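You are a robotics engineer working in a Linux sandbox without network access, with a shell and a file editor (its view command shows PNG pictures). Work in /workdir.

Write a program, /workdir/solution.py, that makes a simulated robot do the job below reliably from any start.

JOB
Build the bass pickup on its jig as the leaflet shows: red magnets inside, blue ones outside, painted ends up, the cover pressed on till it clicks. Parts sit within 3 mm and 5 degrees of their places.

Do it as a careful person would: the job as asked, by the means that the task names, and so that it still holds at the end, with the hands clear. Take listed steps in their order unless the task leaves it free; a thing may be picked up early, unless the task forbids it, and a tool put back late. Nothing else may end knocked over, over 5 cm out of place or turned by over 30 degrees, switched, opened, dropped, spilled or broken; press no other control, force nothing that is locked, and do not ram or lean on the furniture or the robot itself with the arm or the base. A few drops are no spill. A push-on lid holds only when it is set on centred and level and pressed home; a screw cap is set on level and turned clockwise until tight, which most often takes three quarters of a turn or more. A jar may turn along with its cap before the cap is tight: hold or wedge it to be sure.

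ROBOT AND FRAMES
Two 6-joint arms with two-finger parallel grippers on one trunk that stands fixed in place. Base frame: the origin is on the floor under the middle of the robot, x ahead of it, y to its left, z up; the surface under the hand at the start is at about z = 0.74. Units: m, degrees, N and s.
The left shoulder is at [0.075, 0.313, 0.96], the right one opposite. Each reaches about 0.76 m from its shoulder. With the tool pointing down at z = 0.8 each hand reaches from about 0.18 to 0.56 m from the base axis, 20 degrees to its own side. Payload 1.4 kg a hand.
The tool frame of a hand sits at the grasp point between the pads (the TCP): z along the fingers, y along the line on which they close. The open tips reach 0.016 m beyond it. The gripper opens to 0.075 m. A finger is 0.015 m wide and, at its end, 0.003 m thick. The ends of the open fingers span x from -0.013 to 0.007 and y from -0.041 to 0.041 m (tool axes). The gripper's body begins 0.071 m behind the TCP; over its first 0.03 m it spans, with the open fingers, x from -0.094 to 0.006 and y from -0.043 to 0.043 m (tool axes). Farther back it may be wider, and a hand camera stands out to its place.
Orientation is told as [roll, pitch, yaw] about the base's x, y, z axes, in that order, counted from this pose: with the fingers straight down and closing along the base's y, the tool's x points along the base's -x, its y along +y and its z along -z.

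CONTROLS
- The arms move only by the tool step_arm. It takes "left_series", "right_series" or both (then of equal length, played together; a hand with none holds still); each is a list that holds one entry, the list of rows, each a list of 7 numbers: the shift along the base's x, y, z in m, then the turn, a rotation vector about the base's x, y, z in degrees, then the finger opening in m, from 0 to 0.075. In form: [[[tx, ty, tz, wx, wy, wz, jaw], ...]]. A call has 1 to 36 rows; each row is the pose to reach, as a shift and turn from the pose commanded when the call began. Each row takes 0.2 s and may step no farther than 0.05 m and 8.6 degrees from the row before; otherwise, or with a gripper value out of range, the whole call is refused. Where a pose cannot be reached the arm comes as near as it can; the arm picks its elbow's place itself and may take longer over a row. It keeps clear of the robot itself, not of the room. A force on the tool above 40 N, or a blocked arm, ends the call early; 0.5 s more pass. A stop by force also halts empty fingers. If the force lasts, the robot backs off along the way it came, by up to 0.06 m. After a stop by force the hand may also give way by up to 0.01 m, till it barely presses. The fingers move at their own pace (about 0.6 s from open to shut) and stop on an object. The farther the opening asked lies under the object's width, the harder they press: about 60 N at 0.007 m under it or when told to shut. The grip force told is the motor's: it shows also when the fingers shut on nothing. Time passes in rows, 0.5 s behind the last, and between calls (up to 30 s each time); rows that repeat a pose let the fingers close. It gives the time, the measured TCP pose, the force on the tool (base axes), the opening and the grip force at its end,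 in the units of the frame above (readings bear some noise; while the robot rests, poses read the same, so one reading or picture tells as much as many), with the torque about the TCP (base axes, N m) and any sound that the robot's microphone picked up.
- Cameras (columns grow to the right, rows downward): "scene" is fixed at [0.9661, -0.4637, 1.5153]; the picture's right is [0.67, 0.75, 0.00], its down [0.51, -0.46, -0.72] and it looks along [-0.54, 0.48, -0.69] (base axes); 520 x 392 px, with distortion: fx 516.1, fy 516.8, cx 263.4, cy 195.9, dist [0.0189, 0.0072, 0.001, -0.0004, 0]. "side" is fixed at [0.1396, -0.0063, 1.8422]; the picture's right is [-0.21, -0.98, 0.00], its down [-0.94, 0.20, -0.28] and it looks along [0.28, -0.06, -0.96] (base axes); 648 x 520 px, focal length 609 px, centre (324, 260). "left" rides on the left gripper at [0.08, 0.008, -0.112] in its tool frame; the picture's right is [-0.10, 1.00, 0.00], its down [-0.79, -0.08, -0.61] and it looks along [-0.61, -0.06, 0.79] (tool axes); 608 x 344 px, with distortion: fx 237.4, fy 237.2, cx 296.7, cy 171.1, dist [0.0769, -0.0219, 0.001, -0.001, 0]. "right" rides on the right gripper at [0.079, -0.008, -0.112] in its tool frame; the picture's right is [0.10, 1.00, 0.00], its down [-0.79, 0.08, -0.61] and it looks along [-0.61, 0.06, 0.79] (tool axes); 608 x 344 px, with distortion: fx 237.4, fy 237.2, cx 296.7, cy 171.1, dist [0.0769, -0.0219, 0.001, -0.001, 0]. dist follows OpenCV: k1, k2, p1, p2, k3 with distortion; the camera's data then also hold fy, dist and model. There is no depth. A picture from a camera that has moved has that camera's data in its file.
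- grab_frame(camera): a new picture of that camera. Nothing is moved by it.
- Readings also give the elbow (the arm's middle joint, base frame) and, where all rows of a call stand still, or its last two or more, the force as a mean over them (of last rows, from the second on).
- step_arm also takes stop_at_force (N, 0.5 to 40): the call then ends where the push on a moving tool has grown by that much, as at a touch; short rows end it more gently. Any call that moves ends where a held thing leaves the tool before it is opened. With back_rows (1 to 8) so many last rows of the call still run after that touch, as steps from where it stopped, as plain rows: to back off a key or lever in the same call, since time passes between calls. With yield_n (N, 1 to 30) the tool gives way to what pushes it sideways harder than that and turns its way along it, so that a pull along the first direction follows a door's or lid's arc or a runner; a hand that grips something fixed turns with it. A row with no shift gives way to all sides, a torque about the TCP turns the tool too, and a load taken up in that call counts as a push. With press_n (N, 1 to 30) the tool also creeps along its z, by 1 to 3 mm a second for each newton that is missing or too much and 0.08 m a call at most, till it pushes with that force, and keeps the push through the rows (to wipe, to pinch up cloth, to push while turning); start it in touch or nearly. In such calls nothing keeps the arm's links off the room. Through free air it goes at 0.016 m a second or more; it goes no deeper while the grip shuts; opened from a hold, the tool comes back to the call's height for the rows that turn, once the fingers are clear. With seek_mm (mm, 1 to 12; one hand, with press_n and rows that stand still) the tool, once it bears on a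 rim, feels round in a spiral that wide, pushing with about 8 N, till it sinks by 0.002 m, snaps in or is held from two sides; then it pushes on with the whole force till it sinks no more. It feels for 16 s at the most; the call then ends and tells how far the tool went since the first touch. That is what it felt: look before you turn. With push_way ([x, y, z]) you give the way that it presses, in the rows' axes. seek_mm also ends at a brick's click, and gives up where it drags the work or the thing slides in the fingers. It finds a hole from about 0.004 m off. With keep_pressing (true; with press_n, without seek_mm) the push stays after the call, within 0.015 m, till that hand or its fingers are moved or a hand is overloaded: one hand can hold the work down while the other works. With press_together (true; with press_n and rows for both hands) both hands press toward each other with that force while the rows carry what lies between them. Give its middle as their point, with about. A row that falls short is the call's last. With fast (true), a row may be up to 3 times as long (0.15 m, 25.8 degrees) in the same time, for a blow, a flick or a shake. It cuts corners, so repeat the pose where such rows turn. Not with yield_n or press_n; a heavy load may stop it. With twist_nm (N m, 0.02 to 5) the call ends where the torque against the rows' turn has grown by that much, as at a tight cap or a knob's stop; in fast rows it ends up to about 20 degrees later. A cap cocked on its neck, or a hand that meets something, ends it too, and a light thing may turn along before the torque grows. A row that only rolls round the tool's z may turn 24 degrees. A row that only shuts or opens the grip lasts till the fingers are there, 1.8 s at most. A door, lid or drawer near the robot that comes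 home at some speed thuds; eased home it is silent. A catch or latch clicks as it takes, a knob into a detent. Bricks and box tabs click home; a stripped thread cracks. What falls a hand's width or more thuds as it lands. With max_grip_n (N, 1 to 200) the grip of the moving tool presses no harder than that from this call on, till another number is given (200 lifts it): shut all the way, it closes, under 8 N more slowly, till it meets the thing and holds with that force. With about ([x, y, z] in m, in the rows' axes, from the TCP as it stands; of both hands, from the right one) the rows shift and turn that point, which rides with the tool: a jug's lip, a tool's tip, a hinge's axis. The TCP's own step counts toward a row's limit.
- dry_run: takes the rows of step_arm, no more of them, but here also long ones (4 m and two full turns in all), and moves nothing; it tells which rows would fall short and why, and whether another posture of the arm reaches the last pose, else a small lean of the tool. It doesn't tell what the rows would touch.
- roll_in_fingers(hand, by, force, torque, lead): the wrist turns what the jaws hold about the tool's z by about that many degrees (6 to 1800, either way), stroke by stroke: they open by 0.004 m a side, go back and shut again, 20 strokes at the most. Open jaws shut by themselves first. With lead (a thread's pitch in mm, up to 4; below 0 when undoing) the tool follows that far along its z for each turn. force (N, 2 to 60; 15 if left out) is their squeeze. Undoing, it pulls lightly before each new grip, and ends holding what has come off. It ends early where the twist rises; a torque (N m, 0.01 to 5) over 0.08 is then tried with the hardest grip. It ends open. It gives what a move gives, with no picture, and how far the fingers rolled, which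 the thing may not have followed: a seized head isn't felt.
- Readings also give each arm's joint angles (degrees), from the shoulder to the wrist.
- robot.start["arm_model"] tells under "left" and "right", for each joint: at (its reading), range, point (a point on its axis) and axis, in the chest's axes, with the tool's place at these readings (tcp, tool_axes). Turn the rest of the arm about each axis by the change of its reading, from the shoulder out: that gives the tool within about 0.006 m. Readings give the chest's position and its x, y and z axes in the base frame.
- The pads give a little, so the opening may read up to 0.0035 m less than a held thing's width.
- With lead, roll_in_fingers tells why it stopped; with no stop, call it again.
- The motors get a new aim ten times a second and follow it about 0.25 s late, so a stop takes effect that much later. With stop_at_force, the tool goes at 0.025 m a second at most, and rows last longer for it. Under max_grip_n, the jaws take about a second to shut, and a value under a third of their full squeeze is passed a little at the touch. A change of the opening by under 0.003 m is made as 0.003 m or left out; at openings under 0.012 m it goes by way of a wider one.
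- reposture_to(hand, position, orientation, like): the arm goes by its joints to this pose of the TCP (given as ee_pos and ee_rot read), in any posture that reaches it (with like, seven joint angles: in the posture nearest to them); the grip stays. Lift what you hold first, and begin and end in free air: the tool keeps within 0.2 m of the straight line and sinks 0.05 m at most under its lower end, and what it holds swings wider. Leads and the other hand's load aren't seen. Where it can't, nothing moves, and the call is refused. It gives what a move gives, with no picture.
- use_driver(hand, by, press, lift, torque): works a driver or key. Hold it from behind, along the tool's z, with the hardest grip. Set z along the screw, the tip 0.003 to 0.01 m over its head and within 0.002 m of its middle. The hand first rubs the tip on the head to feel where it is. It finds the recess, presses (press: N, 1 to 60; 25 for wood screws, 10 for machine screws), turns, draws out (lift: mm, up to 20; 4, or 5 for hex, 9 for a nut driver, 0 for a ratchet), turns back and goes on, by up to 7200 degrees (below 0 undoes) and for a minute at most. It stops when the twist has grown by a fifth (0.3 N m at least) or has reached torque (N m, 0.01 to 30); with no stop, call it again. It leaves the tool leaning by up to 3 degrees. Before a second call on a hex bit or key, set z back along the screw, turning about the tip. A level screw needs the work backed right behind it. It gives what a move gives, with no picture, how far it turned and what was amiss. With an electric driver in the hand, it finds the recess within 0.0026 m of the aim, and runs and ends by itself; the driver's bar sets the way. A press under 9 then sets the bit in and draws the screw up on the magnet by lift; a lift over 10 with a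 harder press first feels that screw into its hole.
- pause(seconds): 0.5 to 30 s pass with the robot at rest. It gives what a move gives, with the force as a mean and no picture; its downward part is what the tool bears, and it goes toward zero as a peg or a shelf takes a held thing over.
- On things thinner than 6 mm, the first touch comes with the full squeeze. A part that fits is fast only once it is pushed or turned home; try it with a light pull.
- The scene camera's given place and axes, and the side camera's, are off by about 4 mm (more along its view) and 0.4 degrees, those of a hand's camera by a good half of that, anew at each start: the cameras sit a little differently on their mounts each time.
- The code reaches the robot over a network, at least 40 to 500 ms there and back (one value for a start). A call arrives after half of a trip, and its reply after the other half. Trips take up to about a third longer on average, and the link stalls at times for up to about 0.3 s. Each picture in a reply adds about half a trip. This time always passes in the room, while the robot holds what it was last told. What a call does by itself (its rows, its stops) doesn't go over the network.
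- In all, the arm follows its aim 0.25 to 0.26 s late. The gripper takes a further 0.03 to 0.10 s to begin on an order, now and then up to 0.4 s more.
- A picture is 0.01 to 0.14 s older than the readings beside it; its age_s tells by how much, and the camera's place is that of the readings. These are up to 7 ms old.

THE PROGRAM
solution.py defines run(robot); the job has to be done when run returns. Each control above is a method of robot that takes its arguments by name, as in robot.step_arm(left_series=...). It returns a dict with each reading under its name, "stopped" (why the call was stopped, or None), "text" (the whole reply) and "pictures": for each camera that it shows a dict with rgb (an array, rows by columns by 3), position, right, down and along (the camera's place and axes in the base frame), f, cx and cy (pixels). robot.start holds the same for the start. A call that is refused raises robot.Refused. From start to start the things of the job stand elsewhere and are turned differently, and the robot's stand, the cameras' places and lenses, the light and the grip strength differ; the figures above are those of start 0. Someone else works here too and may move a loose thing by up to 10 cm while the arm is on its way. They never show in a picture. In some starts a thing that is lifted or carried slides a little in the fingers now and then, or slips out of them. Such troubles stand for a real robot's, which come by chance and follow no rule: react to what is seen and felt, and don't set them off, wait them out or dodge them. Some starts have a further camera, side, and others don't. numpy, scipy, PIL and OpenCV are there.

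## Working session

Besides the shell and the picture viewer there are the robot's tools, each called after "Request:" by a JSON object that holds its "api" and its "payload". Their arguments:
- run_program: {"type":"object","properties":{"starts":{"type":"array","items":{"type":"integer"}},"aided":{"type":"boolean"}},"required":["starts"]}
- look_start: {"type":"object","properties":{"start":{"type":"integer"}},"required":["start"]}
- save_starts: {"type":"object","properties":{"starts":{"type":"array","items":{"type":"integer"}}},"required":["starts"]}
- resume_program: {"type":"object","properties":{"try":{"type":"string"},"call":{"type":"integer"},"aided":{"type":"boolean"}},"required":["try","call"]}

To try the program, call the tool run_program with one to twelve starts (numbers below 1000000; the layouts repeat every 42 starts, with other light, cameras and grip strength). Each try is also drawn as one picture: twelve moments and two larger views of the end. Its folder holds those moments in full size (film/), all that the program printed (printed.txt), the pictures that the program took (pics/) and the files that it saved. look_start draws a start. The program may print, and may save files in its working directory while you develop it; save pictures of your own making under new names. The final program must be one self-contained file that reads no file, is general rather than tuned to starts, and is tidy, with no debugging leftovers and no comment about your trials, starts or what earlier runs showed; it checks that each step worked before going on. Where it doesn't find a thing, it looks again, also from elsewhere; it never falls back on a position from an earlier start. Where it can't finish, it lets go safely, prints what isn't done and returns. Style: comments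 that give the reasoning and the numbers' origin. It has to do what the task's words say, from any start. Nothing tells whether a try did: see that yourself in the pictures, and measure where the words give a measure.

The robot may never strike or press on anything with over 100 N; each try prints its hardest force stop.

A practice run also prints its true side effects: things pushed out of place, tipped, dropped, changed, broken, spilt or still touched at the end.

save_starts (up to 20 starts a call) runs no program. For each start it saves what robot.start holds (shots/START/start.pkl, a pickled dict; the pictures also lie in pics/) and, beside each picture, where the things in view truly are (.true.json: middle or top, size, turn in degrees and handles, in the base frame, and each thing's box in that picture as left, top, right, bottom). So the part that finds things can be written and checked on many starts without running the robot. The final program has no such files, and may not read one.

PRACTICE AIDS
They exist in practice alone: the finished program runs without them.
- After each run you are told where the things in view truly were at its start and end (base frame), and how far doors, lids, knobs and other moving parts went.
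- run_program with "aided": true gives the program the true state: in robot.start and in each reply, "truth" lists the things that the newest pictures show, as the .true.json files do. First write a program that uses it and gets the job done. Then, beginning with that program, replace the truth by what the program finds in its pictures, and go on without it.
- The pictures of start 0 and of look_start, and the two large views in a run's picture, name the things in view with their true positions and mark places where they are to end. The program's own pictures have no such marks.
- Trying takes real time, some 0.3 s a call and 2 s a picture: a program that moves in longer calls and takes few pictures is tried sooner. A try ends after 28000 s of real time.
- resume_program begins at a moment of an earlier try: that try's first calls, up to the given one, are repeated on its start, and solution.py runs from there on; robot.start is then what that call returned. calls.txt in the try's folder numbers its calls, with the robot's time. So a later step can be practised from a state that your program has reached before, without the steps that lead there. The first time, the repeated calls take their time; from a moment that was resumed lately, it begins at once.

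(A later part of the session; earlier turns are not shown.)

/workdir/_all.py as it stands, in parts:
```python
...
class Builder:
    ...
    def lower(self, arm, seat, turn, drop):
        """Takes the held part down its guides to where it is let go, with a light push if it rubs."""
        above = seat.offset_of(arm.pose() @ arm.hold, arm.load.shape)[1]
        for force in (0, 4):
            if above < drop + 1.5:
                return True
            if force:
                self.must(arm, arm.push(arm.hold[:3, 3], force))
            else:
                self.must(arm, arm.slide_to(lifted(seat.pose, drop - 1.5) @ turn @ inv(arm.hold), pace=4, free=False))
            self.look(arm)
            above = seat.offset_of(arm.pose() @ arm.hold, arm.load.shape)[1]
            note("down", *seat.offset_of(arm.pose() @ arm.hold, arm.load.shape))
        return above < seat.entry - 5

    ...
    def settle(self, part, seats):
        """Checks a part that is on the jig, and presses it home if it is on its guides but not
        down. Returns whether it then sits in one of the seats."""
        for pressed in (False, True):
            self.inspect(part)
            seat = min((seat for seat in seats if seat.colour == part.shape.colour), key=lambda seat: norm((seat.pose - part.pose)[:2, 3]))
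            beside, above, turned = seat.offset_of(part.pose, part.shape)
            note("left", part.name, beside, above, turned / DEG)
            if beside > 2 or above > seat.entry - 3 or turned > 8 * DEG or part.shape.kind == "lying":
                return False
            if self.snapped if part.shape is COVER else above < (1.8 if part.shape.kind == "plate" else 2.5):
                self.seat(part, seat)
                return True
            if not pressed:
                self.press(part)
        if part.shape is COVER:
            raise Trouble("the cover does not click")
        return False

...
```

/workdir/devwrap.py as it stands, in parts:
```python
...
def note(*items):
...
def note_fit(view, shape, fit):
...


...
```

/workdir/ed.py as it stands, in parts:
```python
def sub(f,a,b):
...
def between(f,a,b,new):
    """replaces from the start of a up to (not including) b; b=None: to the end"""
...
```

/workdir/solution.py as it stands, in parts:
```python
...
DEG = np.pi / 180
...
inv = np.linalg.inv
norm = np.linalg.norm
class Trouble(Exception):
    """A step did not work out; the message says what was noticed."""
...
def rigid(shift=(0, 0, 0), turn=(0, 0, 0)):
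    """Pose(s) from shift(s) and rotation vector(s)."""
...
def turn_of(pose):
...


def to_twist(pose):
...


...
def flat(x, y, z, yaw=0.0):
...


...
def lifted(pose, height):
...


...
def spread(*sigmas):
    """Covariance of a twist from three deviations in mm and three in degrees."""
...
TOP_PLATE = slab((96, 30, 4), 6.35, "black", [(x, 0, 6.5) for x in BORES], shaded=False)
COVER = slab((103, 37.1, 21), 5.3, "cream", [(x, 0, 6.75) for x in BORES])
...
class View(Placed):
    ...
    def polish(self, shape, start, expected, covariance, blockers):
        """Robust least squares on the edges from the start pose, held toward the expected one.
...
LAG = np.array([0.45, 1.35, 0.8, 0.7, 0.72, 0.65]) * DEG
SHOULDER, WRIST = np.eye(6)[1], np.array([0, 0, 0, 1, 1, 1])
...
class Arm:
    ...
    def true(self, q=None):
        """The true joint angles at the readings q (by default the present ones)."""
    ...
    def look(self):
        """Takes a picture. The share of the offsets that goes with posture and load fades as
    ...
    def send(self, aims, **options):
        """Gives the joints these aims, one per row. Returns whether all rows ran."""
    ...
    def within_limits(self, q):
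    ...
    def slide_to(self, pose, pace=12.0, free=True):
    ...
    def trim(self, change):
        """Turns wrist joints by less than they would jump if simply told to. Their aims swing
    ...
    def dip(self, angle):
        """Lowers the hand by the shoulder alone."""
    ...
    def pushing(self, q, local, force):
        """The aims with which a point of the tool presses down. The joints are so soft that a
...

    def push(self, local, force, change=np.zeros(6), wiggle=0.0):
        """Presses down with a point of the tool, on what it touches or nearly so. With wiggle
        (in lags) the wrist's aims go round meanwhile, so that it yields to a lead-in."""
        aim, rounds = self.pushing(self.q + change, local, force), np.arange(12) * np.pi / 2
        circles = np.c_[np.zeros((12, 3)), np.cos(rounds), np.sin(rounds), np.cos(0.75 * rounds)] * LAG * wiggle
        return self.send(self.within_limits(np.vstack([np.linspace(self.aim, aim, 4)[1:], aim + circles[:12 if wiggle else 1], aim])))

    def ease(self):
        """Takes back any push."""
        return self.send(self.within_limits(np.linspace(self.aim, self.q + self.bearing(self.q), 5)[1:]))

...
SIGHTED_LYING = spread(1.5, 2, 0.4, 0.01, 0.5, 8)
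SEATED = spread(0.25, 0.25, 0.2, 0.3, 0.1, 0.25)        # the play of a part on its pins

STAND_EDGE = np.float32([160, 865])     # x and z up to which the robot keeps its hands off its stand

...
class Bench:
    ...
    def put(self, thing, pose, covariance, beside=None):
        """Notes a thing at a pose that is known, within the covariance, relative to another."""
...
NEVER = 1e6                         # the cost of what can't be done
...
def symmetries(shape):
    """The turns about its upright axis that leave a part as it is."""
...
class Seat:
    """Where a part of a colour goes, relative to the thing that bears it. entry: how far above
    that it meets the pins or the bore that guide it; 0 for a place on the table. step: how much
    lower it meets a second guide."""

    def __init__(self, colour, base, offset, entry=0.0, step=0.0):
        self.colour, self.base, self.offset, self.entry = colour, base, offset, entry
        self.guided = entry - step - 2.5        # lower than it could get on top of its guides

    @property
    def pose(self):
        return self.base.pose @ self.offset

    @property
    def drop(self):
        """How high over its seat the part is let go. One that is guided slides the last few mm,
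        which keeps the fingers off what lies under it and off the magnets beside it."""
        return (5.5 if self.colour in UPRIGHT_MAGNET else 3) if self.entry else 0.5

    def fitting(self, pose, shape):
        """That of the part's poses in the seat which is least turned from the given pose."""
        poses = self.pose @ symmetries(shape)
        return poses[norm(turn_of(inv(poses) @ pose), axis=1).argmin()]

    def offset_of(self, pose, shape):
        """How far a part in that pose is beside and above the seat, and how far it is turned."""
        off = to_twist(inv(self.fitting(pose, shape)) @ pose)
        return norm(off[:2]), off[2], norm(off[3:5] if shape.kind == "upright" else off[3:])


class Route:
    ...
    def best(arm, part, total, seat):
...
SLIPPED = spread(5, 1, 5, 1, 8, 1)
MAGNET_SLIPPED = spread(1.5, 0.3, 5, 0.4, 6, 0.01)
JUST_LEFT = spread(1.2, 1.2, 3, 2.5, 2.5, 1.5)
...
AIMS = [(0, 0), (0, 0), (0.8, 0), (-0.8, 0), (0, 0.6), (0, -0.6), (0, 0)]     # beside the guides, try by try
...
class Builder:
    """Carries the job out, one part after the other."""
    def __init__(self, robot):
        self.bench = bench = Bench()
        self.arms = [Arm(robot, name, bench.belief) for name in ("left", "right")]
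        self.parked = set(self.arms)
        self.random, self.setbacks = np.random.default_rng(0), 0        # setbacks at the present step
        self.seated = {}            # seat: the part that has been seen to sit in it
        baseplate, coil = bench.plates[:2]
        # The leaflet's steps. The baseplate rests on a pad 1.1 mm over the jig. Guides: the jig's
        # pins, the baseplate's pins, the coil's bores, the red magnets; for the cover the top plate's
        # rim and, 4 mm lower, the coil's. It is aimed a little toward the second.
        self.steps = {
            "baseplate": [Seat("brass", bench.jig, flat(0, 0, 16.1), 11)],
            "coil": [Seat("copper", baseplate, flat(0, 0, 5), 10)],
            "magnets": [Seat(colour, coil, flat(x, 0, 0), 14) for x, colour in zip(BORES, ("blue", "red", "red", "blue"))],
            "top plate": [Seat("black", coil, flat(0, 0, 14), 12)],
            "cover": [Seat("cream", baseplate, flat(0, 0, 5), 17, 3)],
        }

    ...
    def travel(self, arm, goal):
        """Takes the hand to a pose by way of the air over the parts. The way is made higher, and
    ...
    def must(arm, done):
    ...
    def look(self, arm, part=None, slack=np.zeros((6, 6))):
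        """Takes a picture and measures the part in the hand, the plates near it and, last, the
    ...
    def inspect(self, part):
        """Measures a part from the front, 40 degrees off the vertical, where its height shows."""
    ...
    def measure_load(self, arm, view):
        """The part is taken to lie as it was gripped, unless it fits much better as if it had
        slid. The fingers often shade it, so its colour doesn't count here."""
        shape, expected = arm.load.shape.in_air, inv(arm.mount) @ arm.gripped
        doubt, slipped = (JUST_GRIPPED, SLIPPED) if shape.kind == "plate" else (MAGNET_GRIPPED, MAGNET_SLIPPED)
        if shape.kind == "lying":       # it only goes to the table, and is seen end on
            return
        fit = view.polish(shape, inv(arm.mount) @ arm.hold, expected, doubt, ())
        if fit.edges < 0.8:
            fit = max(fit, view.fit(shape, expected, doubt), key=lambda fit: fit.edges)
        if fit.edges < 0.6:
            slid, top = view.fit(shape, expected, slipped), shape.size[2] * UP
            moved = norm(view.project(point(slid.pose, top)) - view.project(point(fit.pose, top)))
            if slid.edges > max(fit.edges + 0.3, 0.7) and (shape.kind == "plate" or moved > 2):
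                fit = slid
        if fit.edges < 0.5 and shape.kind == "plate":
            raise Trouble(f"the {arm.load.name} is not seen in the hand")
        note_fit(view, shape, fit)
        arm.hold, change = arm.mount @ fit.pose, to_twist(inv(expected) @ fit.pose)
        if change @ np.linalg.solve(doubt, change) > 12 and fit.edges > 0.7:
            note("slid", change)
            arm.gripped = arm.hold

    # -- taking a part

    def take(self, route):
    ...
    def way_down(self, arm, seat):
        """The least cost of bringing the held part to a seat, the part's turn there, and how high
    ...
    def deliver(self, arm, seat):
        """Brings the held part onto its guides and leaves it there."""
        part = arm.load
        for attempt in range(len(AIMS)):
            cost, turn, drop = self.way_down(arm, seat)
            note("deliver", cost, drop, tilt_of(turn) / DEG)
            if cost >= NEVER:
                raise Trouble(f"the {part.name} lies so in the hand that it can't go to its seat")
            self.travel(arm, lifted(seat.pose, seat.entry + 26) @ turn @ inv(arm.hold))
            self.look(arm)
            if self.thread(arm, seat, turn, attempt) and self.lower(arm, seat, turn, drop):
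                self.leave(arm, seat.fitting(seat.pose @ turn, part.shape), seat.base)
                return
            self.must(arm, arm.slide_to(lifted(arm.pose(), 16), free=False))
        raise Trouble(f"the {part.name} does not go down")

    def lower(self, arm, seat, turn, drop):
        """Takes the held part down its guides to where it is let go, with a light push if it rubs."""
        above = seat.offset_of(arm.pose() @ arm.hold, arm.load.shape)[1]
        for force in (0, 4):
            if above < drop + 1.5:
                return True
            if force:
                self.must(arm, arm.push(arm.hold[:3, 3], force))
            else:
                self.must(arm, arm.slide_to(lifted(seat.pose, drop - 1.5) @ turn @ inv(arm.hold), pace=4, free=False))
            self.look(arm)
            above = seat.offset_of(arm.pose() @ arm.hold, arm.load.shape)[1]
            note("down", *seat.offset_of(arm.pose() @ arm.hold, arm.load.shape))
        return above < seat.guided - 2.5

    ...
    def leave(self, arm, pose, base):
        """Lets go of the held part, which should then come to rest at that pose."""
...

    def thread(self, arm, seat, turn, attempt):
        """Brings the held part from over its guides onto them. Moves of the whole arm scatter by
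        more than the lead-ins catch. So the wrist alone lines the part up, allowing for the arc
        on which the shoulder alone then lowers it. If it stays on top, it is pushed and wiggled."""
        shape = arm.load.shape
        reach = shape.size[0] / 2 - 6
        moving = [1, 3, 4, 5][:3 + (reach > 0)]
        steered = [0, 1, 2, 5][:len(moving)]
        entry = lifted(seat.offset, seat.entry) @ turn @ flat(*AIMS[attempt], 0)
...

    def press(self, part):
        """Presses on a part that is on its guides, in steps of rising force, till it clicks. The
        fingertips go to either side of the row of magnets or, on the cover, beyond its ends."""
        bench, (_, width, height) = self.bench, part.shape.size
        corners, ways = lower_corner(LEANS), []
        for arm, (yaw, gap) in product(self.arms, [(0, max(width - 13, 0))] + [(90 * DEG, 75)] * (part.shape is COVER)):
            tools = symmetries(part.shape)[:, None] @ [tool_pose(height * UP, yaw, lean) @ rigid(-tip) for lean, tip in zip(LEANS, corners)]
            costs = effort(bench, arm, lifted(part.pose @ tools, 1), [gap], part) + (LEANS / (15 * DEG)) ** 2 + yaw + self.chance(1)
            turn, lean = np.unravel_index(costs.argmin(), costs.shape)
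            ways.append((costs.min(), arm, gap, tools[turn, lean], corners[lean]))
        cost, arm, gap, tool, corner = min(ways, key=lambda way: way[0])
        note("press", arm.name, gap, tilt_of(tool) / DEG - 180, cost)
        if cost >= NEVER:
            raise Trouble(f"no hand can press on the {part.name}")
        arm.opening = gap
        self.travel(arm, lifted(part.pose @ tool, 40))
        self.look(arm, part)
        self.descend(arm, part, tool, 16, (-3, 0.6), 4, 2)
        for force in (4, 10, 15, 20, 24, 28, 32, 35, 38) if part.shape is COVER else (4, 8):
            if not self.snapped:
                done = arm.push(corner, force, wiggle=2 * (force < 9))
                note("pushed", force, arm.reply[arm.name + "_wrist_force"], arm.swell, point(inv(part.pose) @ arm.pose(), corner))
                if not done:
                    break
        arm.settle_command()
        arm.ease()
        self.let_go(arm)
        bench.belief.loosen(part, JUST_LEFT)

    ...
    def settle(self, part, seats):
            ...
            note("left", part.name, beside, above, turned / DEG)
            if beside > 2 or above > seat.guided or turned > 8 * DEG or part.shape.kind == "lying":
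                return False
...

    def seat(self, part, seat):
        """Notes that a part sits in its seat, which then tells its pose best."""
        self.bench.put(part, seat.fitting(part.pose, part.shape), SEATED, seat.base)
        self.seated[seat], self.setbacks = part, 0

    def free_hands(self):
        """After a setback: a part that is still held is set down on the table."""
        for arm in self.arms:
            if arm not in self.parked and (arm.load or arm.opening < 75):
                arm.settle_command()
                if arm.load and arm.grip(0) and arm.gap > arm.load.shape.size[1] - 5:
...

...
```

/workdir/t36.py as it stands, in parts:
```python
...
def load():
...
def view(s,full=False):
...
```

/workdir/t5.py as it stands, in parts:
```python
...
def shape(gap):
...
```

```bash
cd /workdir && python3 - <<'E'
from ed import *
sub('5','''    that it meets the pins or the bore that guide it; 0 for a place on the table. step: how much
    lower it meets a second guide."""

    def __init__(self, colour, base, offset, entry=0.0, step=0.0):
        self.colour, self.base, self.offset, self.entry = colour, base, offset, entry
        self.guided = entry - step - 2.5        # lower than it could get on top of its guides
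''','''    that it meets the pins or the bore that guide it; 0 for a place on the table. passing: the
    seat of a guide that it has to pass before."""

    def __init__(self, colour, base, offset, entry=0.0, passing=None):
        self.colour, self.base, self.offset, self.entry = colour, base, offset, entry
        self.guides = [passing, self] if passing else [self]
''')
sub('5','''    def fitting(self, pose, shape):
        """That of the part's poses in the seat which is least turned from the given pose."""
        poses = self.pose @ symmetries(shape)
        return poses[norm(turn_of(inv(poses) @ pose), axis=1).argmin()]

    def offset_of(self, pose, shape):
        """How far a part in that pose is beside and above the seat, and how far it is turned."""
        off = to_twist(inv(self.fitting(pose, shape)) @ pose)
''','''    def offset_of(self, pose, shape):
        """How far a part in that pose is beside and above the seat, and how far it is turned."""
        off = min(to_twist(inv(self.pose @ symmetries(shape)) @ pose), key=lambda off: norm(off[3:]))
''')
sub('6','''the coil's bores, the red magnets; for the cover the top plate's
        # rim and, 4 mm lower, the coil's. It is aimed a little toward the second.''','''the coil's bores, the red magnets, and for the cover the top
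        # plate's rim and then the coil's.''')
sub('6','''baseplate, coil = bench.plates[:2]''','''baseplate, coil, top_plate, _ = bench.plates''')
sub('6','''[Seat("cream", baseplate, flat(0, 0, 5), 17, 3)]''','''[Seat("cream", coil, np.eye(4), 14, passing=Seat("cream", top_plate, np.eye(4), 4))]''')
sub('6','''MAGNET_SLIPPED = spread(1.5, 0.3, 5, 0.4, 6, 0.01)''','''MAGNET_SLIPPED = spread(0.7, 0.3, 5, 0.4, 4, 0.01)     # its weight draws it along its axis''')
sub('6','''        if fit.edges < 0.5 and shape.kind == "plate":
            raise Trouble(f"the {arm.load.name} is not seen in the hand")
        note_fit(view, shape, fit)
        arm.hold, change = arm.mount @ fit.pose, to_twist(inv(expected) @ fit.pose)
        if change @ np.linalg.solve(doubt, change) > 12 and fit.edges > 0.7:
            note("slid", change)
            arm.gripped = arm.hold
''','''        if fit.edges < 0.5 and shape.kind == "plate":
            raise Trouble(f"the {arm.load.name} is not seen in the hand")
        change = to_twist(inv(expected) @ fit.pose)
        if change @ np.linalg.solve(doubt, change) > 12 and fit.edges > 0.7:
            fit = view.polish(shape, fit.pose, expected, slipped, ())
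            note("slid", change, to_twist(inv(expected) @ fit.pose))
            arm.gripped = arm.mount @ fit.pose
        note_fit(view, shape, fit)
        arm.hold = arm.mount @ fit.pose
''')
between('6','''            self.travel(arm, lifted(seat.pose, seat.entry + 26)''','''            self.must(arm, arm.slide_to(lifted(arm.pose(), 16), free=False))''','''            first, aim = seat.guides[0], turn @ flat(*AIMS[attempt], 0)
            self.travel(arm, lifted(first.pose, first.entry + 26) @ turn @ inv(arm.hold))
            self.look(arm)
            if self.line_up(arm, first, aim) and all(self.coax(arm, guide, aim) for guide in seat.guides) and self.lower(arm, seat, turn, drop):
                self.leave(arm, seat.pose, seat.base)
                return
''')
sub('6','''return above < seat.guided - 2.5''','''return above < seat.entry - 5''')
sub('6','''above > seat.guided or''','''above > seat.entry - 3 or''')
between('6','''    def thread(self, arm, seat, turn, attempt):''','''    def press(self, part):''','''    def gauge(self, arm, seat, turn):
        """Looks, and returns the held part's twist from where it meets a seat's guides, the turns
        of shoulder and wrist that take it there, and what each of the wrist's turns does to it."""
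        self.look(arm)
        pose, count = arm.pose() @ arm.hold, 4 if arm.load.shape.kind == "plate" else 3
        moving, steered = [1, 3, 4, 5][:count], [0, 1, 2, 5][:count]
        off = to_twist(inv(lifted(seat.pose, seat.entry) @ turn) @ pose)
        rates, change, wanted = arm.rates(pose, arm.true()), np.zeros(6), -off
        wanted[2] = min(wanted[2] - 0.5, 0)
        change[moving] = np.linalg.solve(rates[np.ix_(steered, moving)], wanted[steered])
        note("thread", off, change / DEG)
        return off, change, rates * change * WRIST

    def line_up(self, arm, seat, turn):
        """Brings the held part from over its guides down to them. Moves of the whole arm scatter
        by more than the lead-ins catch. So the wrist alone lines the part up, allowing for the arc
        on which the shoulder alone then lowers it. Returns False if the part hangs aslant."""
        reach = arm.load.shape.size[0] / 2 - 6
        self.must(arm, arm.slide_to(lifted(seat.pose, seat.entry + 5.5) @ turn @ inv(arm.hold)))
        for step in range(10):
            off, change, shares = self.gauge(arm, seat, turn)
            x, y, *_, yaw = shares.sum(1)
            if norm(off[3:5]) > 4 * DEG or reach * abs(off[4]) > 2:
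                return False
            if np.hypot(x, abs(y) + reach * abs(yaw)) < 0.5 + 0.08 * step or off[2] - reach * abs(off[4]) < 0.3:
                break
            self.must(arm, arm.trim(change * (np.maximum(norm(shares[:2], axis=0), reach * abs(shares[5])) > 0.3)))
        self.must(arm, arm.dip(change[1] + 0.6 * DEG))
        return True

    def coax(self, arm, seat, turn):
        """Returns whether the held part gets onto the guides. While it stays on top of them it is
        pushed lightly and rubbed round and round, ever wider."""
        reach = arm.load.shape.size[0] / 2 - 6
        for wiggle in (2, 4, 5.5, 7, 0):
            off, change, _ = self.gauge(arm, seat, turn)
            beside, high_end = norm(off[:2]), off[2] + reach * abs(off[4])
            # An error along the line of sight shows both beside and below.
            if beside < 5 and high_end < -2.5 - max(beside - 1.5, 0):
                note("threaded")
                return True
            if not wiggle or off[2] < 1 and beside > 4 or abs(off[4]) > 5 * DEG:
                break
            self.must(arm, arm.push(arm.hold[:3, 3], 3, change * WRIST, wiggle))
        if arm.load.shape.kind == "upright" and not wiggle and -3 < off[2] < 7:
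            # It rests on the rim, some 0.3 mm down the chamfer, which tells its depth in the picture.
            sight = (arm.hold - arm.mount)[:3, 3]
            arm.gripped = arm.hold = rigid(-0.7 * (off[2] + 0.3) * sight / (arm.pose()[2, :3] @ sight)) @ arm.hold
        note("missed")
        return False

''')
between('6','''    def seat(self, part, seat):''','''    def free_hands(self):''','''    def seat(self, part, seat):
        """Notes that a part sits in its seat, which then tells its pose best. Only the top plate
        has so much play that it is measured again, as the cover has to pass it."""
        self.bench.put(part, seat.pose, SEATED_LOOSELY if part.shape is TOP_PLATE else SEATED, seat.base)
        self.seated[seat], self.setbacks = part, 0
        if part.shape is TOP_PLATE:
            self.inspect(part)
            note("top plate", to_twist(inv(seat.pose) @ part.pose))

''')
sub('4','''# the play of a part on its pins
''','''# the play of a part on its pins
SEATED_LOOSELY = spread(0.8, 0.8, 0.2, 0.3, 0.1, 1)     # and on magnets, which have play themselves
''')
between('3','''    def push(self, local''','''    def ease(self):''','''    def push(self, local, force, change=np.zeros(6), wiggle=0.0):
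        """Presses down with a point of the tool, on what it touches or nearly so. With wiggle the
        wrist's aims go round meanwhile. At 2 lags that only frees the joints to yield to a lead-in;
        from there the circles swell to so many lags, each worth 0.6 N, and shrink again."""
        aim, count = self.pushing(self.q + change, local, force), int(4 + 4 * wiggle) if wiggle else 1
        rounds, widths = np.arange(count) * np.pi / 2, 2 + (wiggle - 2) * np.sin(np.linspace(0, np.pi, count))
        circles = np.c_[np.zeros((count, 3)), widths * np.cos(rounds), widths * np.sin(rounds), 2 * np.cos(0.75 * rounds)]
        return self.send(self.within_limits(np.vstack([np.linspace(self.aim, aim, 4)[1:], aim + circles * LAG * (wiggle > 0), aim])))

''')
E
cat > e4.py <<'E'


# experiment: several threadings per part, with deliberate offsets
_deliver = Builder.deliver
_rng = np.random.default_rng(5)
def _exp_deliver(self, arm, seat):
    part = arm.load
    for k in range(0 if part.shape.kind == "upright" and len(self.seated) % 2 else 3):
        cost, turn, drop = self.way_down(arm, seat)
        if cost >= NEVER: break
        a = _rng.random() * 2 * np.pi
        r = 0 if part.shape is COVER and k else 1.7
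        bias = flat(r * np.cos(a), r * np.sin(a), 0)
        note("deliver", cost, drop, "EXP", bias[:2, 3], "biased" if k == 0 else "true")
        first = seat.guides[0]
        self.travel(arm, lifted(first.pose, first.entry + 26) @ turn @ inv(arm.hold))
        self.look(arm)
        self.line_up(arm, first, turn @ bias) and all(self.coax(arm, g, turn @ bias if k == 0 else turn) for g in seat.guides)
        self.must(arm, arm.ease())
        self.must(arm, arm.slide_to(lifted(arm.pose(), 18), pace=4, free=False))
    _deliver(self, arm, seat)
Builder.deliver = _exp_deliver
E
cat src/[0-9]*.py devwrap.py e4.py > solution.py; python3 -m py_compile solution.py; grep -n "fitting\|guided" src/*
```

```text
src/5_plan.py:92:        """How high over its seat the part is let go. One that is guided slides the last few mm,
```

Request:
{"api": "run_program", "payload": {"starts": [30,39,65,45]}}

```text
start 30: the program ran to its end; ended at 1203 s after 563 calls; force stops 0; side effects: none; picture: runs/033_start30/film.png
truly, at the start (base frame, m): brass baseplate middle [0.41, 0.207, 0.761], turned 43.0 degrees; copper coil middle [0.385, -0.22, 0.754], turned -74.0 degrees; short magnet middle [0.44, -0.243, 0.756], turned -90.0 degrees; tall magnet middle [0.44, -0.199, 0.758], turned -90.0 degrees; tall magnet middle [0.383, -0.354, 0.753], turned -45.0 degrees; short magnet middle [0.471, -0.169, 0.752], turned 15.0 degrees; top plate middle [0.464, 0.162, 0.759], turned -3.0 degrees; pickup cover middle [0.403, 0.09, 0.76], turned -37.0 degrees; yellow patch lead middle [0.48, -0.559, 0.743]; yellow patch plug middle [0.46, -0.436, 0.747], turned 2.0 degrees; plate board middle [0.458, 0.165, 0.748], turned -93.0 degrees; pickup jig middle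 [0.47, -0.05, 0.753], turned -90.0 degrees; yellow patch plug middle [0.5, -0.436, 0.747], turned 2.0 degrees; blue patch lead middle [0.56, -0.559, 0.743]; blue patch plug middle [0.54, -0.436, 0.747], turned 2.0 degrees; blue patch plug middle [0.58, -0.436, 0.747], turned 2.0 degrees
truly, at the end (base frame, m): brass baseplate middle [0.469, -0.05, 0.763], turned -90.0 degrees; copper coil middle [0.469, -0.049, 0.768], turned 90.0 degrees; short magnet middle [0.469, -0.078, 0.773], turned -165.0 degrees; tall magnet middle [0.469, -0.039, 0.774], turned -165.0 degrees; tall magnet middle [0.469, -0.059, 0.774], turned -121.0 degrees; short magnet middle [0.469, -0.02, 0.773], turned -57.0 degrees; top plate middle [0.468, -0.049, 0.777], turned -90.0 degrees; pickup cover middle [0.469, -0.05, 0.771], turned -90.0 degrees; yellow patch plug middle [0.46, -0.436, 0.747], turned 2.0 degrees; red patch plug middle [0.46, 0.335, 0.747], turned -178.0 degrees; red patch lead middle [0.481, 0.459, 0.743]; yellow patch plug middle [0.5, -0.436, 0.747], turned 2.0 degrees; red patch plug middle [0.5, 0.335, 0.747], turned -178.0 degrees; magnet board middle [0.47, -0.265, 0.746], turned -90.0 degrees; yellow patch lead middle [0.48, -0.559, 0.743]; blue patch plug middle [0.54, -0.436, 0.747], turned 2.0 degrees
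truly, parts that move: middle fret slides from 0 (shut) to 2 (open) mm: 0 at the start, 0 to 0 on the way, 0 at the end
The pickup is built and its cover has clicked.
cpu 86 s, calls 563, t 1202.7

start 39: the program ran to its end; ended at 1186 s after 571 calls; force stops 0; side effects: none; picture: runs/033_start39/film.png
truly, at the start (base frame, m): brass baseplate middle [0.439, 0.256, 0.757], turned 15.0 degrees; copper coil middle [0.561, -0.239, 0.759], turned -86.0 degrees; short magnet middle [0.425, -0.289, 0.752], turned -113.0 degrees; tall magnet middle [0.565, -0.167, 0.753], turned 150.0 degrees; tall magnet middle [0.548, -0.359, 0.753], turned -57.0 degrees; short magnet middle [0.426, -0.356, 0.752], turned 39.0 degrees; top plate middle [0.527, 0.162, 0.759], turned 0.0 degrees; pickup cover middle [0.527, 0.092, 0.76], turned 0.0 degrees; plate board middle [0.52, 0.165, 0.748], turned -90.0 degrees; pickup jig middle [0.52, -0.05, 0.753], turned -90.0 degrees; red patch plug middle [0.51, 0.335, 0.747], turned -178.0 degrees; yellow patch plug middle [0.51, -0.436, 0.747], turned 2.0 degrees; red patch plug middle [0.55, 0.335, 0.747], turned -178.0 degrees; yellow patch lead middle [0.53, -0.559, 0.743]; pickup leaflet middle [0.684, -0.05, 0.883], turned -90.0 degrees; yellow patch plug middle [0.55, -0.436, 0.747], turned 2.0 degrees
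truly, at the end (base frame, m): brass baseplate middle [0.52, -0.051, 0.763], turned -90.0 degrees; copper coil middle [0.519, -0.051, 0.768], turned 90.0 degrees; short magnet middle [0.519, -0.081, 0.773], turned 165.0 degrees; tall magnet middle [0.519, -0.061, 0.774], turned -45.0 degrees; tall magnet middle [0.519, -0.042, 0.774], turned 165.0 degrees; short magnet middle [0.519, -0.022, 0.773], turned -45.0 degrees; top plate middle [0.519, -0.052, 0.777], turned -90.0 degrees; pickup cover middle [0.52, -0.051, 0.771], turned 89.0 degrees; yellow patch plug middle [0.51, -0.436, 0.747], turned 2.0 degrees; red patch plug middle [0.51, 0.335, 0.747], turned -178.0 degrees; magnet board middle [0.52, -0.265, 0.746], turned -90.0 degrees; yellow patch plug middle [0.55, -0.436, 0.747], turned 2.0 degrees; red patch lead middle [0.531, 0.459, 0.743]; red patch plug middle [0.55, 0.335, 0.747], turned -178.0 degrees; yellow patch lead middle [0.53, -0.559, 0.743]; blue patch plug middle [0.59, -0.436, 0.747], turned 2.0 degrees
truly, parts that move: middle fret slides from 0 (shut) to 2 (open) mm: 0 at the start, 0 to 0 on the way, 0 at the end
The pickup is built and its cover has clicked.
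cpu 82 s, calls 571, t 1185.7

start 65: the program ran to its end; ended at 1057 s after 591 calls; force stops 0; side effects: none; picture: runs/033_start65/film.png
truly, at the start (base frame, m): brass baseplate middle [0.402, 0.387, 0.76], turned 13.0 degrees; copper coil middle [0.378, -0.05, 0.754], turned -61.0 degrees; short magnet middle [0.393, -0.177, 0.752], turned 156.0 degrees; tall magnet middle [0.527, -0.023, 0.753], turned -80.0 degrees; tall magnet middle [0.477, -0.012, 0.753], turned 129.0 degrees; short magnet middle [0.389, -0.149, 0.752], turned 168.0 degrees; top plate middle [0.462, 0.312, 0.759], turned -1.0 degrees; pickup cover middle [0.407, 0.207, 0.756], turned -8.0 degrees; magnet board middle [0.47, -0.115, 0.746], turned -90.0 degrees; plate board middle [0.456, 0.315, 0.748], turned -91.0 degrees; pickup jig middle [0.47, 0.1, 0.753], turned -90.0 degrees; red patch plug middle [0.46, 0.485, 0.747], turned -178.0 degrees; yellow patch plug middle [0.46, -0.286, 0.747], turned 2.0 degrees; red patch plug middle [0.5, 0.485, 0.747], turned -178.0 degrees; pickup leaflet middle [0.634, 0.1, 0.883], turned -90.0 degrees; yellow patch plug middle [0.5, -0.286, 0.747], turned 2.0 degrees
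truly, at the end (base frame, m): brass baseplate middle [0.47, 0.1, 0.763], turned -90.0 degrees; copper coil middle [0.469, 0.1, 0.768], turned -90.0 degrees; short magnet middle [0.469, 0.071, 0.772], turned 74.0 degrees; tall magnet middle [0.469, 0.09, 0.774], turned -45.0 degrees; tall magnet middle [0.469, 0.109, 0.774], turned -165.0 degrees; short magnet middle [0.469, 0.129, 0.772], turned 45.0 degrees; top plate middle [0.469, 0.101, 0.777], turned -90.0 degrees; pickup cover middle [0.47, 0.1, 0.771], turned -90.0 degrees; yellow patch plug middle [0.46, -0.286, 0.747], turned 2.0 degrees; yellow patch lead middle [0.48, -0.409, 0.743]; plate board middle [0.456, 0.315, 0.748], turned -91.0 degrees; red patch plug middle [0.46, 0.485, 0.747], turned -178.0 degrees; yellow patch plug middle [0.5, -0.286, 0.747], turned 2.0 degrees; red patch plug middle [0.5, 0.485, 0.747], turned -178.0 degrees; blue patch plug middle [0.54, -0.286, 0.747], turned 2.0 degrees; blue patch lead middle [0.56, -0.409, 0.743]
The pickup is built and its cover has clicked.
cpu 85 s, calls 591, t 1056.9

start 45: the program ran to its end; ended at 1603 s after 822 calls; force stops 0; side effects: none; picture: runs/033_start45/film.png
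truly, at the start (base frame, m): brass baseplate middle [0.573, 0.288, 0.764], turned 25.0 degrees; copper coil middle [0.547, -0.307, 0.757], turned -23.0 degrees; short magnet middle [0.54, -0.193, 0.756], turned -90.0 degrees; tall magnet middle [0.476, -0.125, 0.753], turned 99.0 degrees; tall magnet middle [0.515, -0.122, 0.753], turned 28.0 degrees; short magnet middle [0.475, -0.22, 0.752], turned -173.0 degrees; top plate middle [0.566, 0.198, 0.759], turned 3.0 degrees; pickup cover middle [0.521, 0.141, 0.76], turned -4.0 degrees; red patch plug middle [0.56, 0.385, 0.747], turned -178.0 degrees; yellow patch plug middle [0.56, -0.386, 0.747], turned 2.0 degrees; red patch lead middle [0.581, 0.509, 0.743]; yellow patch lead middle [0.58, -0.509, 0.743]; yellow patch plug middle [0.6, -0.386, 0.747], turned 2.0 degrees; red patch plug middle [0.6, 0.385, 0.747], turned -178.0 degrees; blue patch plug middle [0.64, -0.386, 0.747], turned 2.0 degrees; green patch plug middle [0.64, 0.385, 0.747], turned -178.0 degrees
truly, at the end (base frame, m): brass baseplate middle [0.57, 0.0, 0.763], turned -90.0 degrees; copper coil middle [0.57, 0.001, 0.768], turned 89.0 degrees; short magnet middle [0.569, -0.028, 0.773], turned -75.0 degrees; tall magnet middle [0.569, 0.011, 0.774], turned -15.0 degrees; tall magnet middle [0.569, -0.009, 0.774], turned 166.0 degrees; short magnet middle [0.57, 0.03, 0.773], turned -105.0 degrees; top plate middle [0.57, 0.001, 0.777], turned -91.0 degrees; pickup cover middle [0.57, 0.0, 0.771], turned -91.0 degrees; red patch plug middle [0.56, 0.385, 0.747], turned -178.0 degrees; yellow patch plug middle [0.56, -0.386, 0.747], turned 2.0 degrees; red patch plug middle [0.6, 0.385, 0.747], turned -178.0 degrees; red patch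 lead middle [0.581, 0.509, 0.743]; yellow patch plug middle [0.6, -0.386, 0.747], turned 2.0 degrees; yellow patch lead middle [0.58, -0.509, 0.743]; plate board middle [0.56, 0.201, 0.748], turned -87.0 degrees; magnet board middle [0.568, -0.215, 0.746], turned -90.0 degrees
truly, parts that move: middle fret slides from 0 (shut) to 2 (open) mm: 0 at the start, 0 to 0 on the way, 0 at the end
Setback: the coil lies so in the hand that it can't go to its seat
Setback: the fingers do not get down to the red magnet
The pickup is built and its cover has clicked.
cpu 157 s, calls 822, t 1602.7
```

```bash
cd /workdir && ls && wc -l src/*
```

```text
__pycache__
_all.py
ba.py
ba1.pkl
ba2.pkl
ba2.py
build.sh
cal.py
col.pkl
crop.py
dev.py
devwrap.py
e1.py
e2.py
e3.py
e4.py
ed.py
err.pkl
exp_common.py
fc.py
g.py
jt.py
kin0.py
mc.py
mk_truth.py
mont.py
nt.sh
o1
o2
out
pics
reg.pkl
replay.py
rp.py
runs
shots
sol_015.py
sol_024.py
solution.py
src
src_026
src_027
src_030
src_031
src_032
st.py
start0
t1.py
t10.py
t11.py
t12.py
t13.py
t14.py
t15.py
t16.py
t17.py
t18.py
t19.py
t2.py
t20.py
t21.py
t22.py
t23.py
t24.py
t25.py
t26.py
t27.py
t28.py
t29.py
t3.py
t30.py
t31.py
t32.py
t33.py
t34.py
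t35.py
t36.py
t37.py
t38.py
t39.py
t4.py
t40.py
t41.py
t42.py
t43.py
t44.py
t45.py
t46.py
t47.py
t5.py
t6.py
t7.py
t8.py
t9.py
tab.py
th.sh
truth.pkl
v
vis0.py
   290 src/1_base.py
   281 src/2_view.py
    61 src/2b_belief.py
   315 src/3_arm.py
   210 src/4_world.py
   168 src/5_plan.py
   490 src/6_job.py
  1815 total
```

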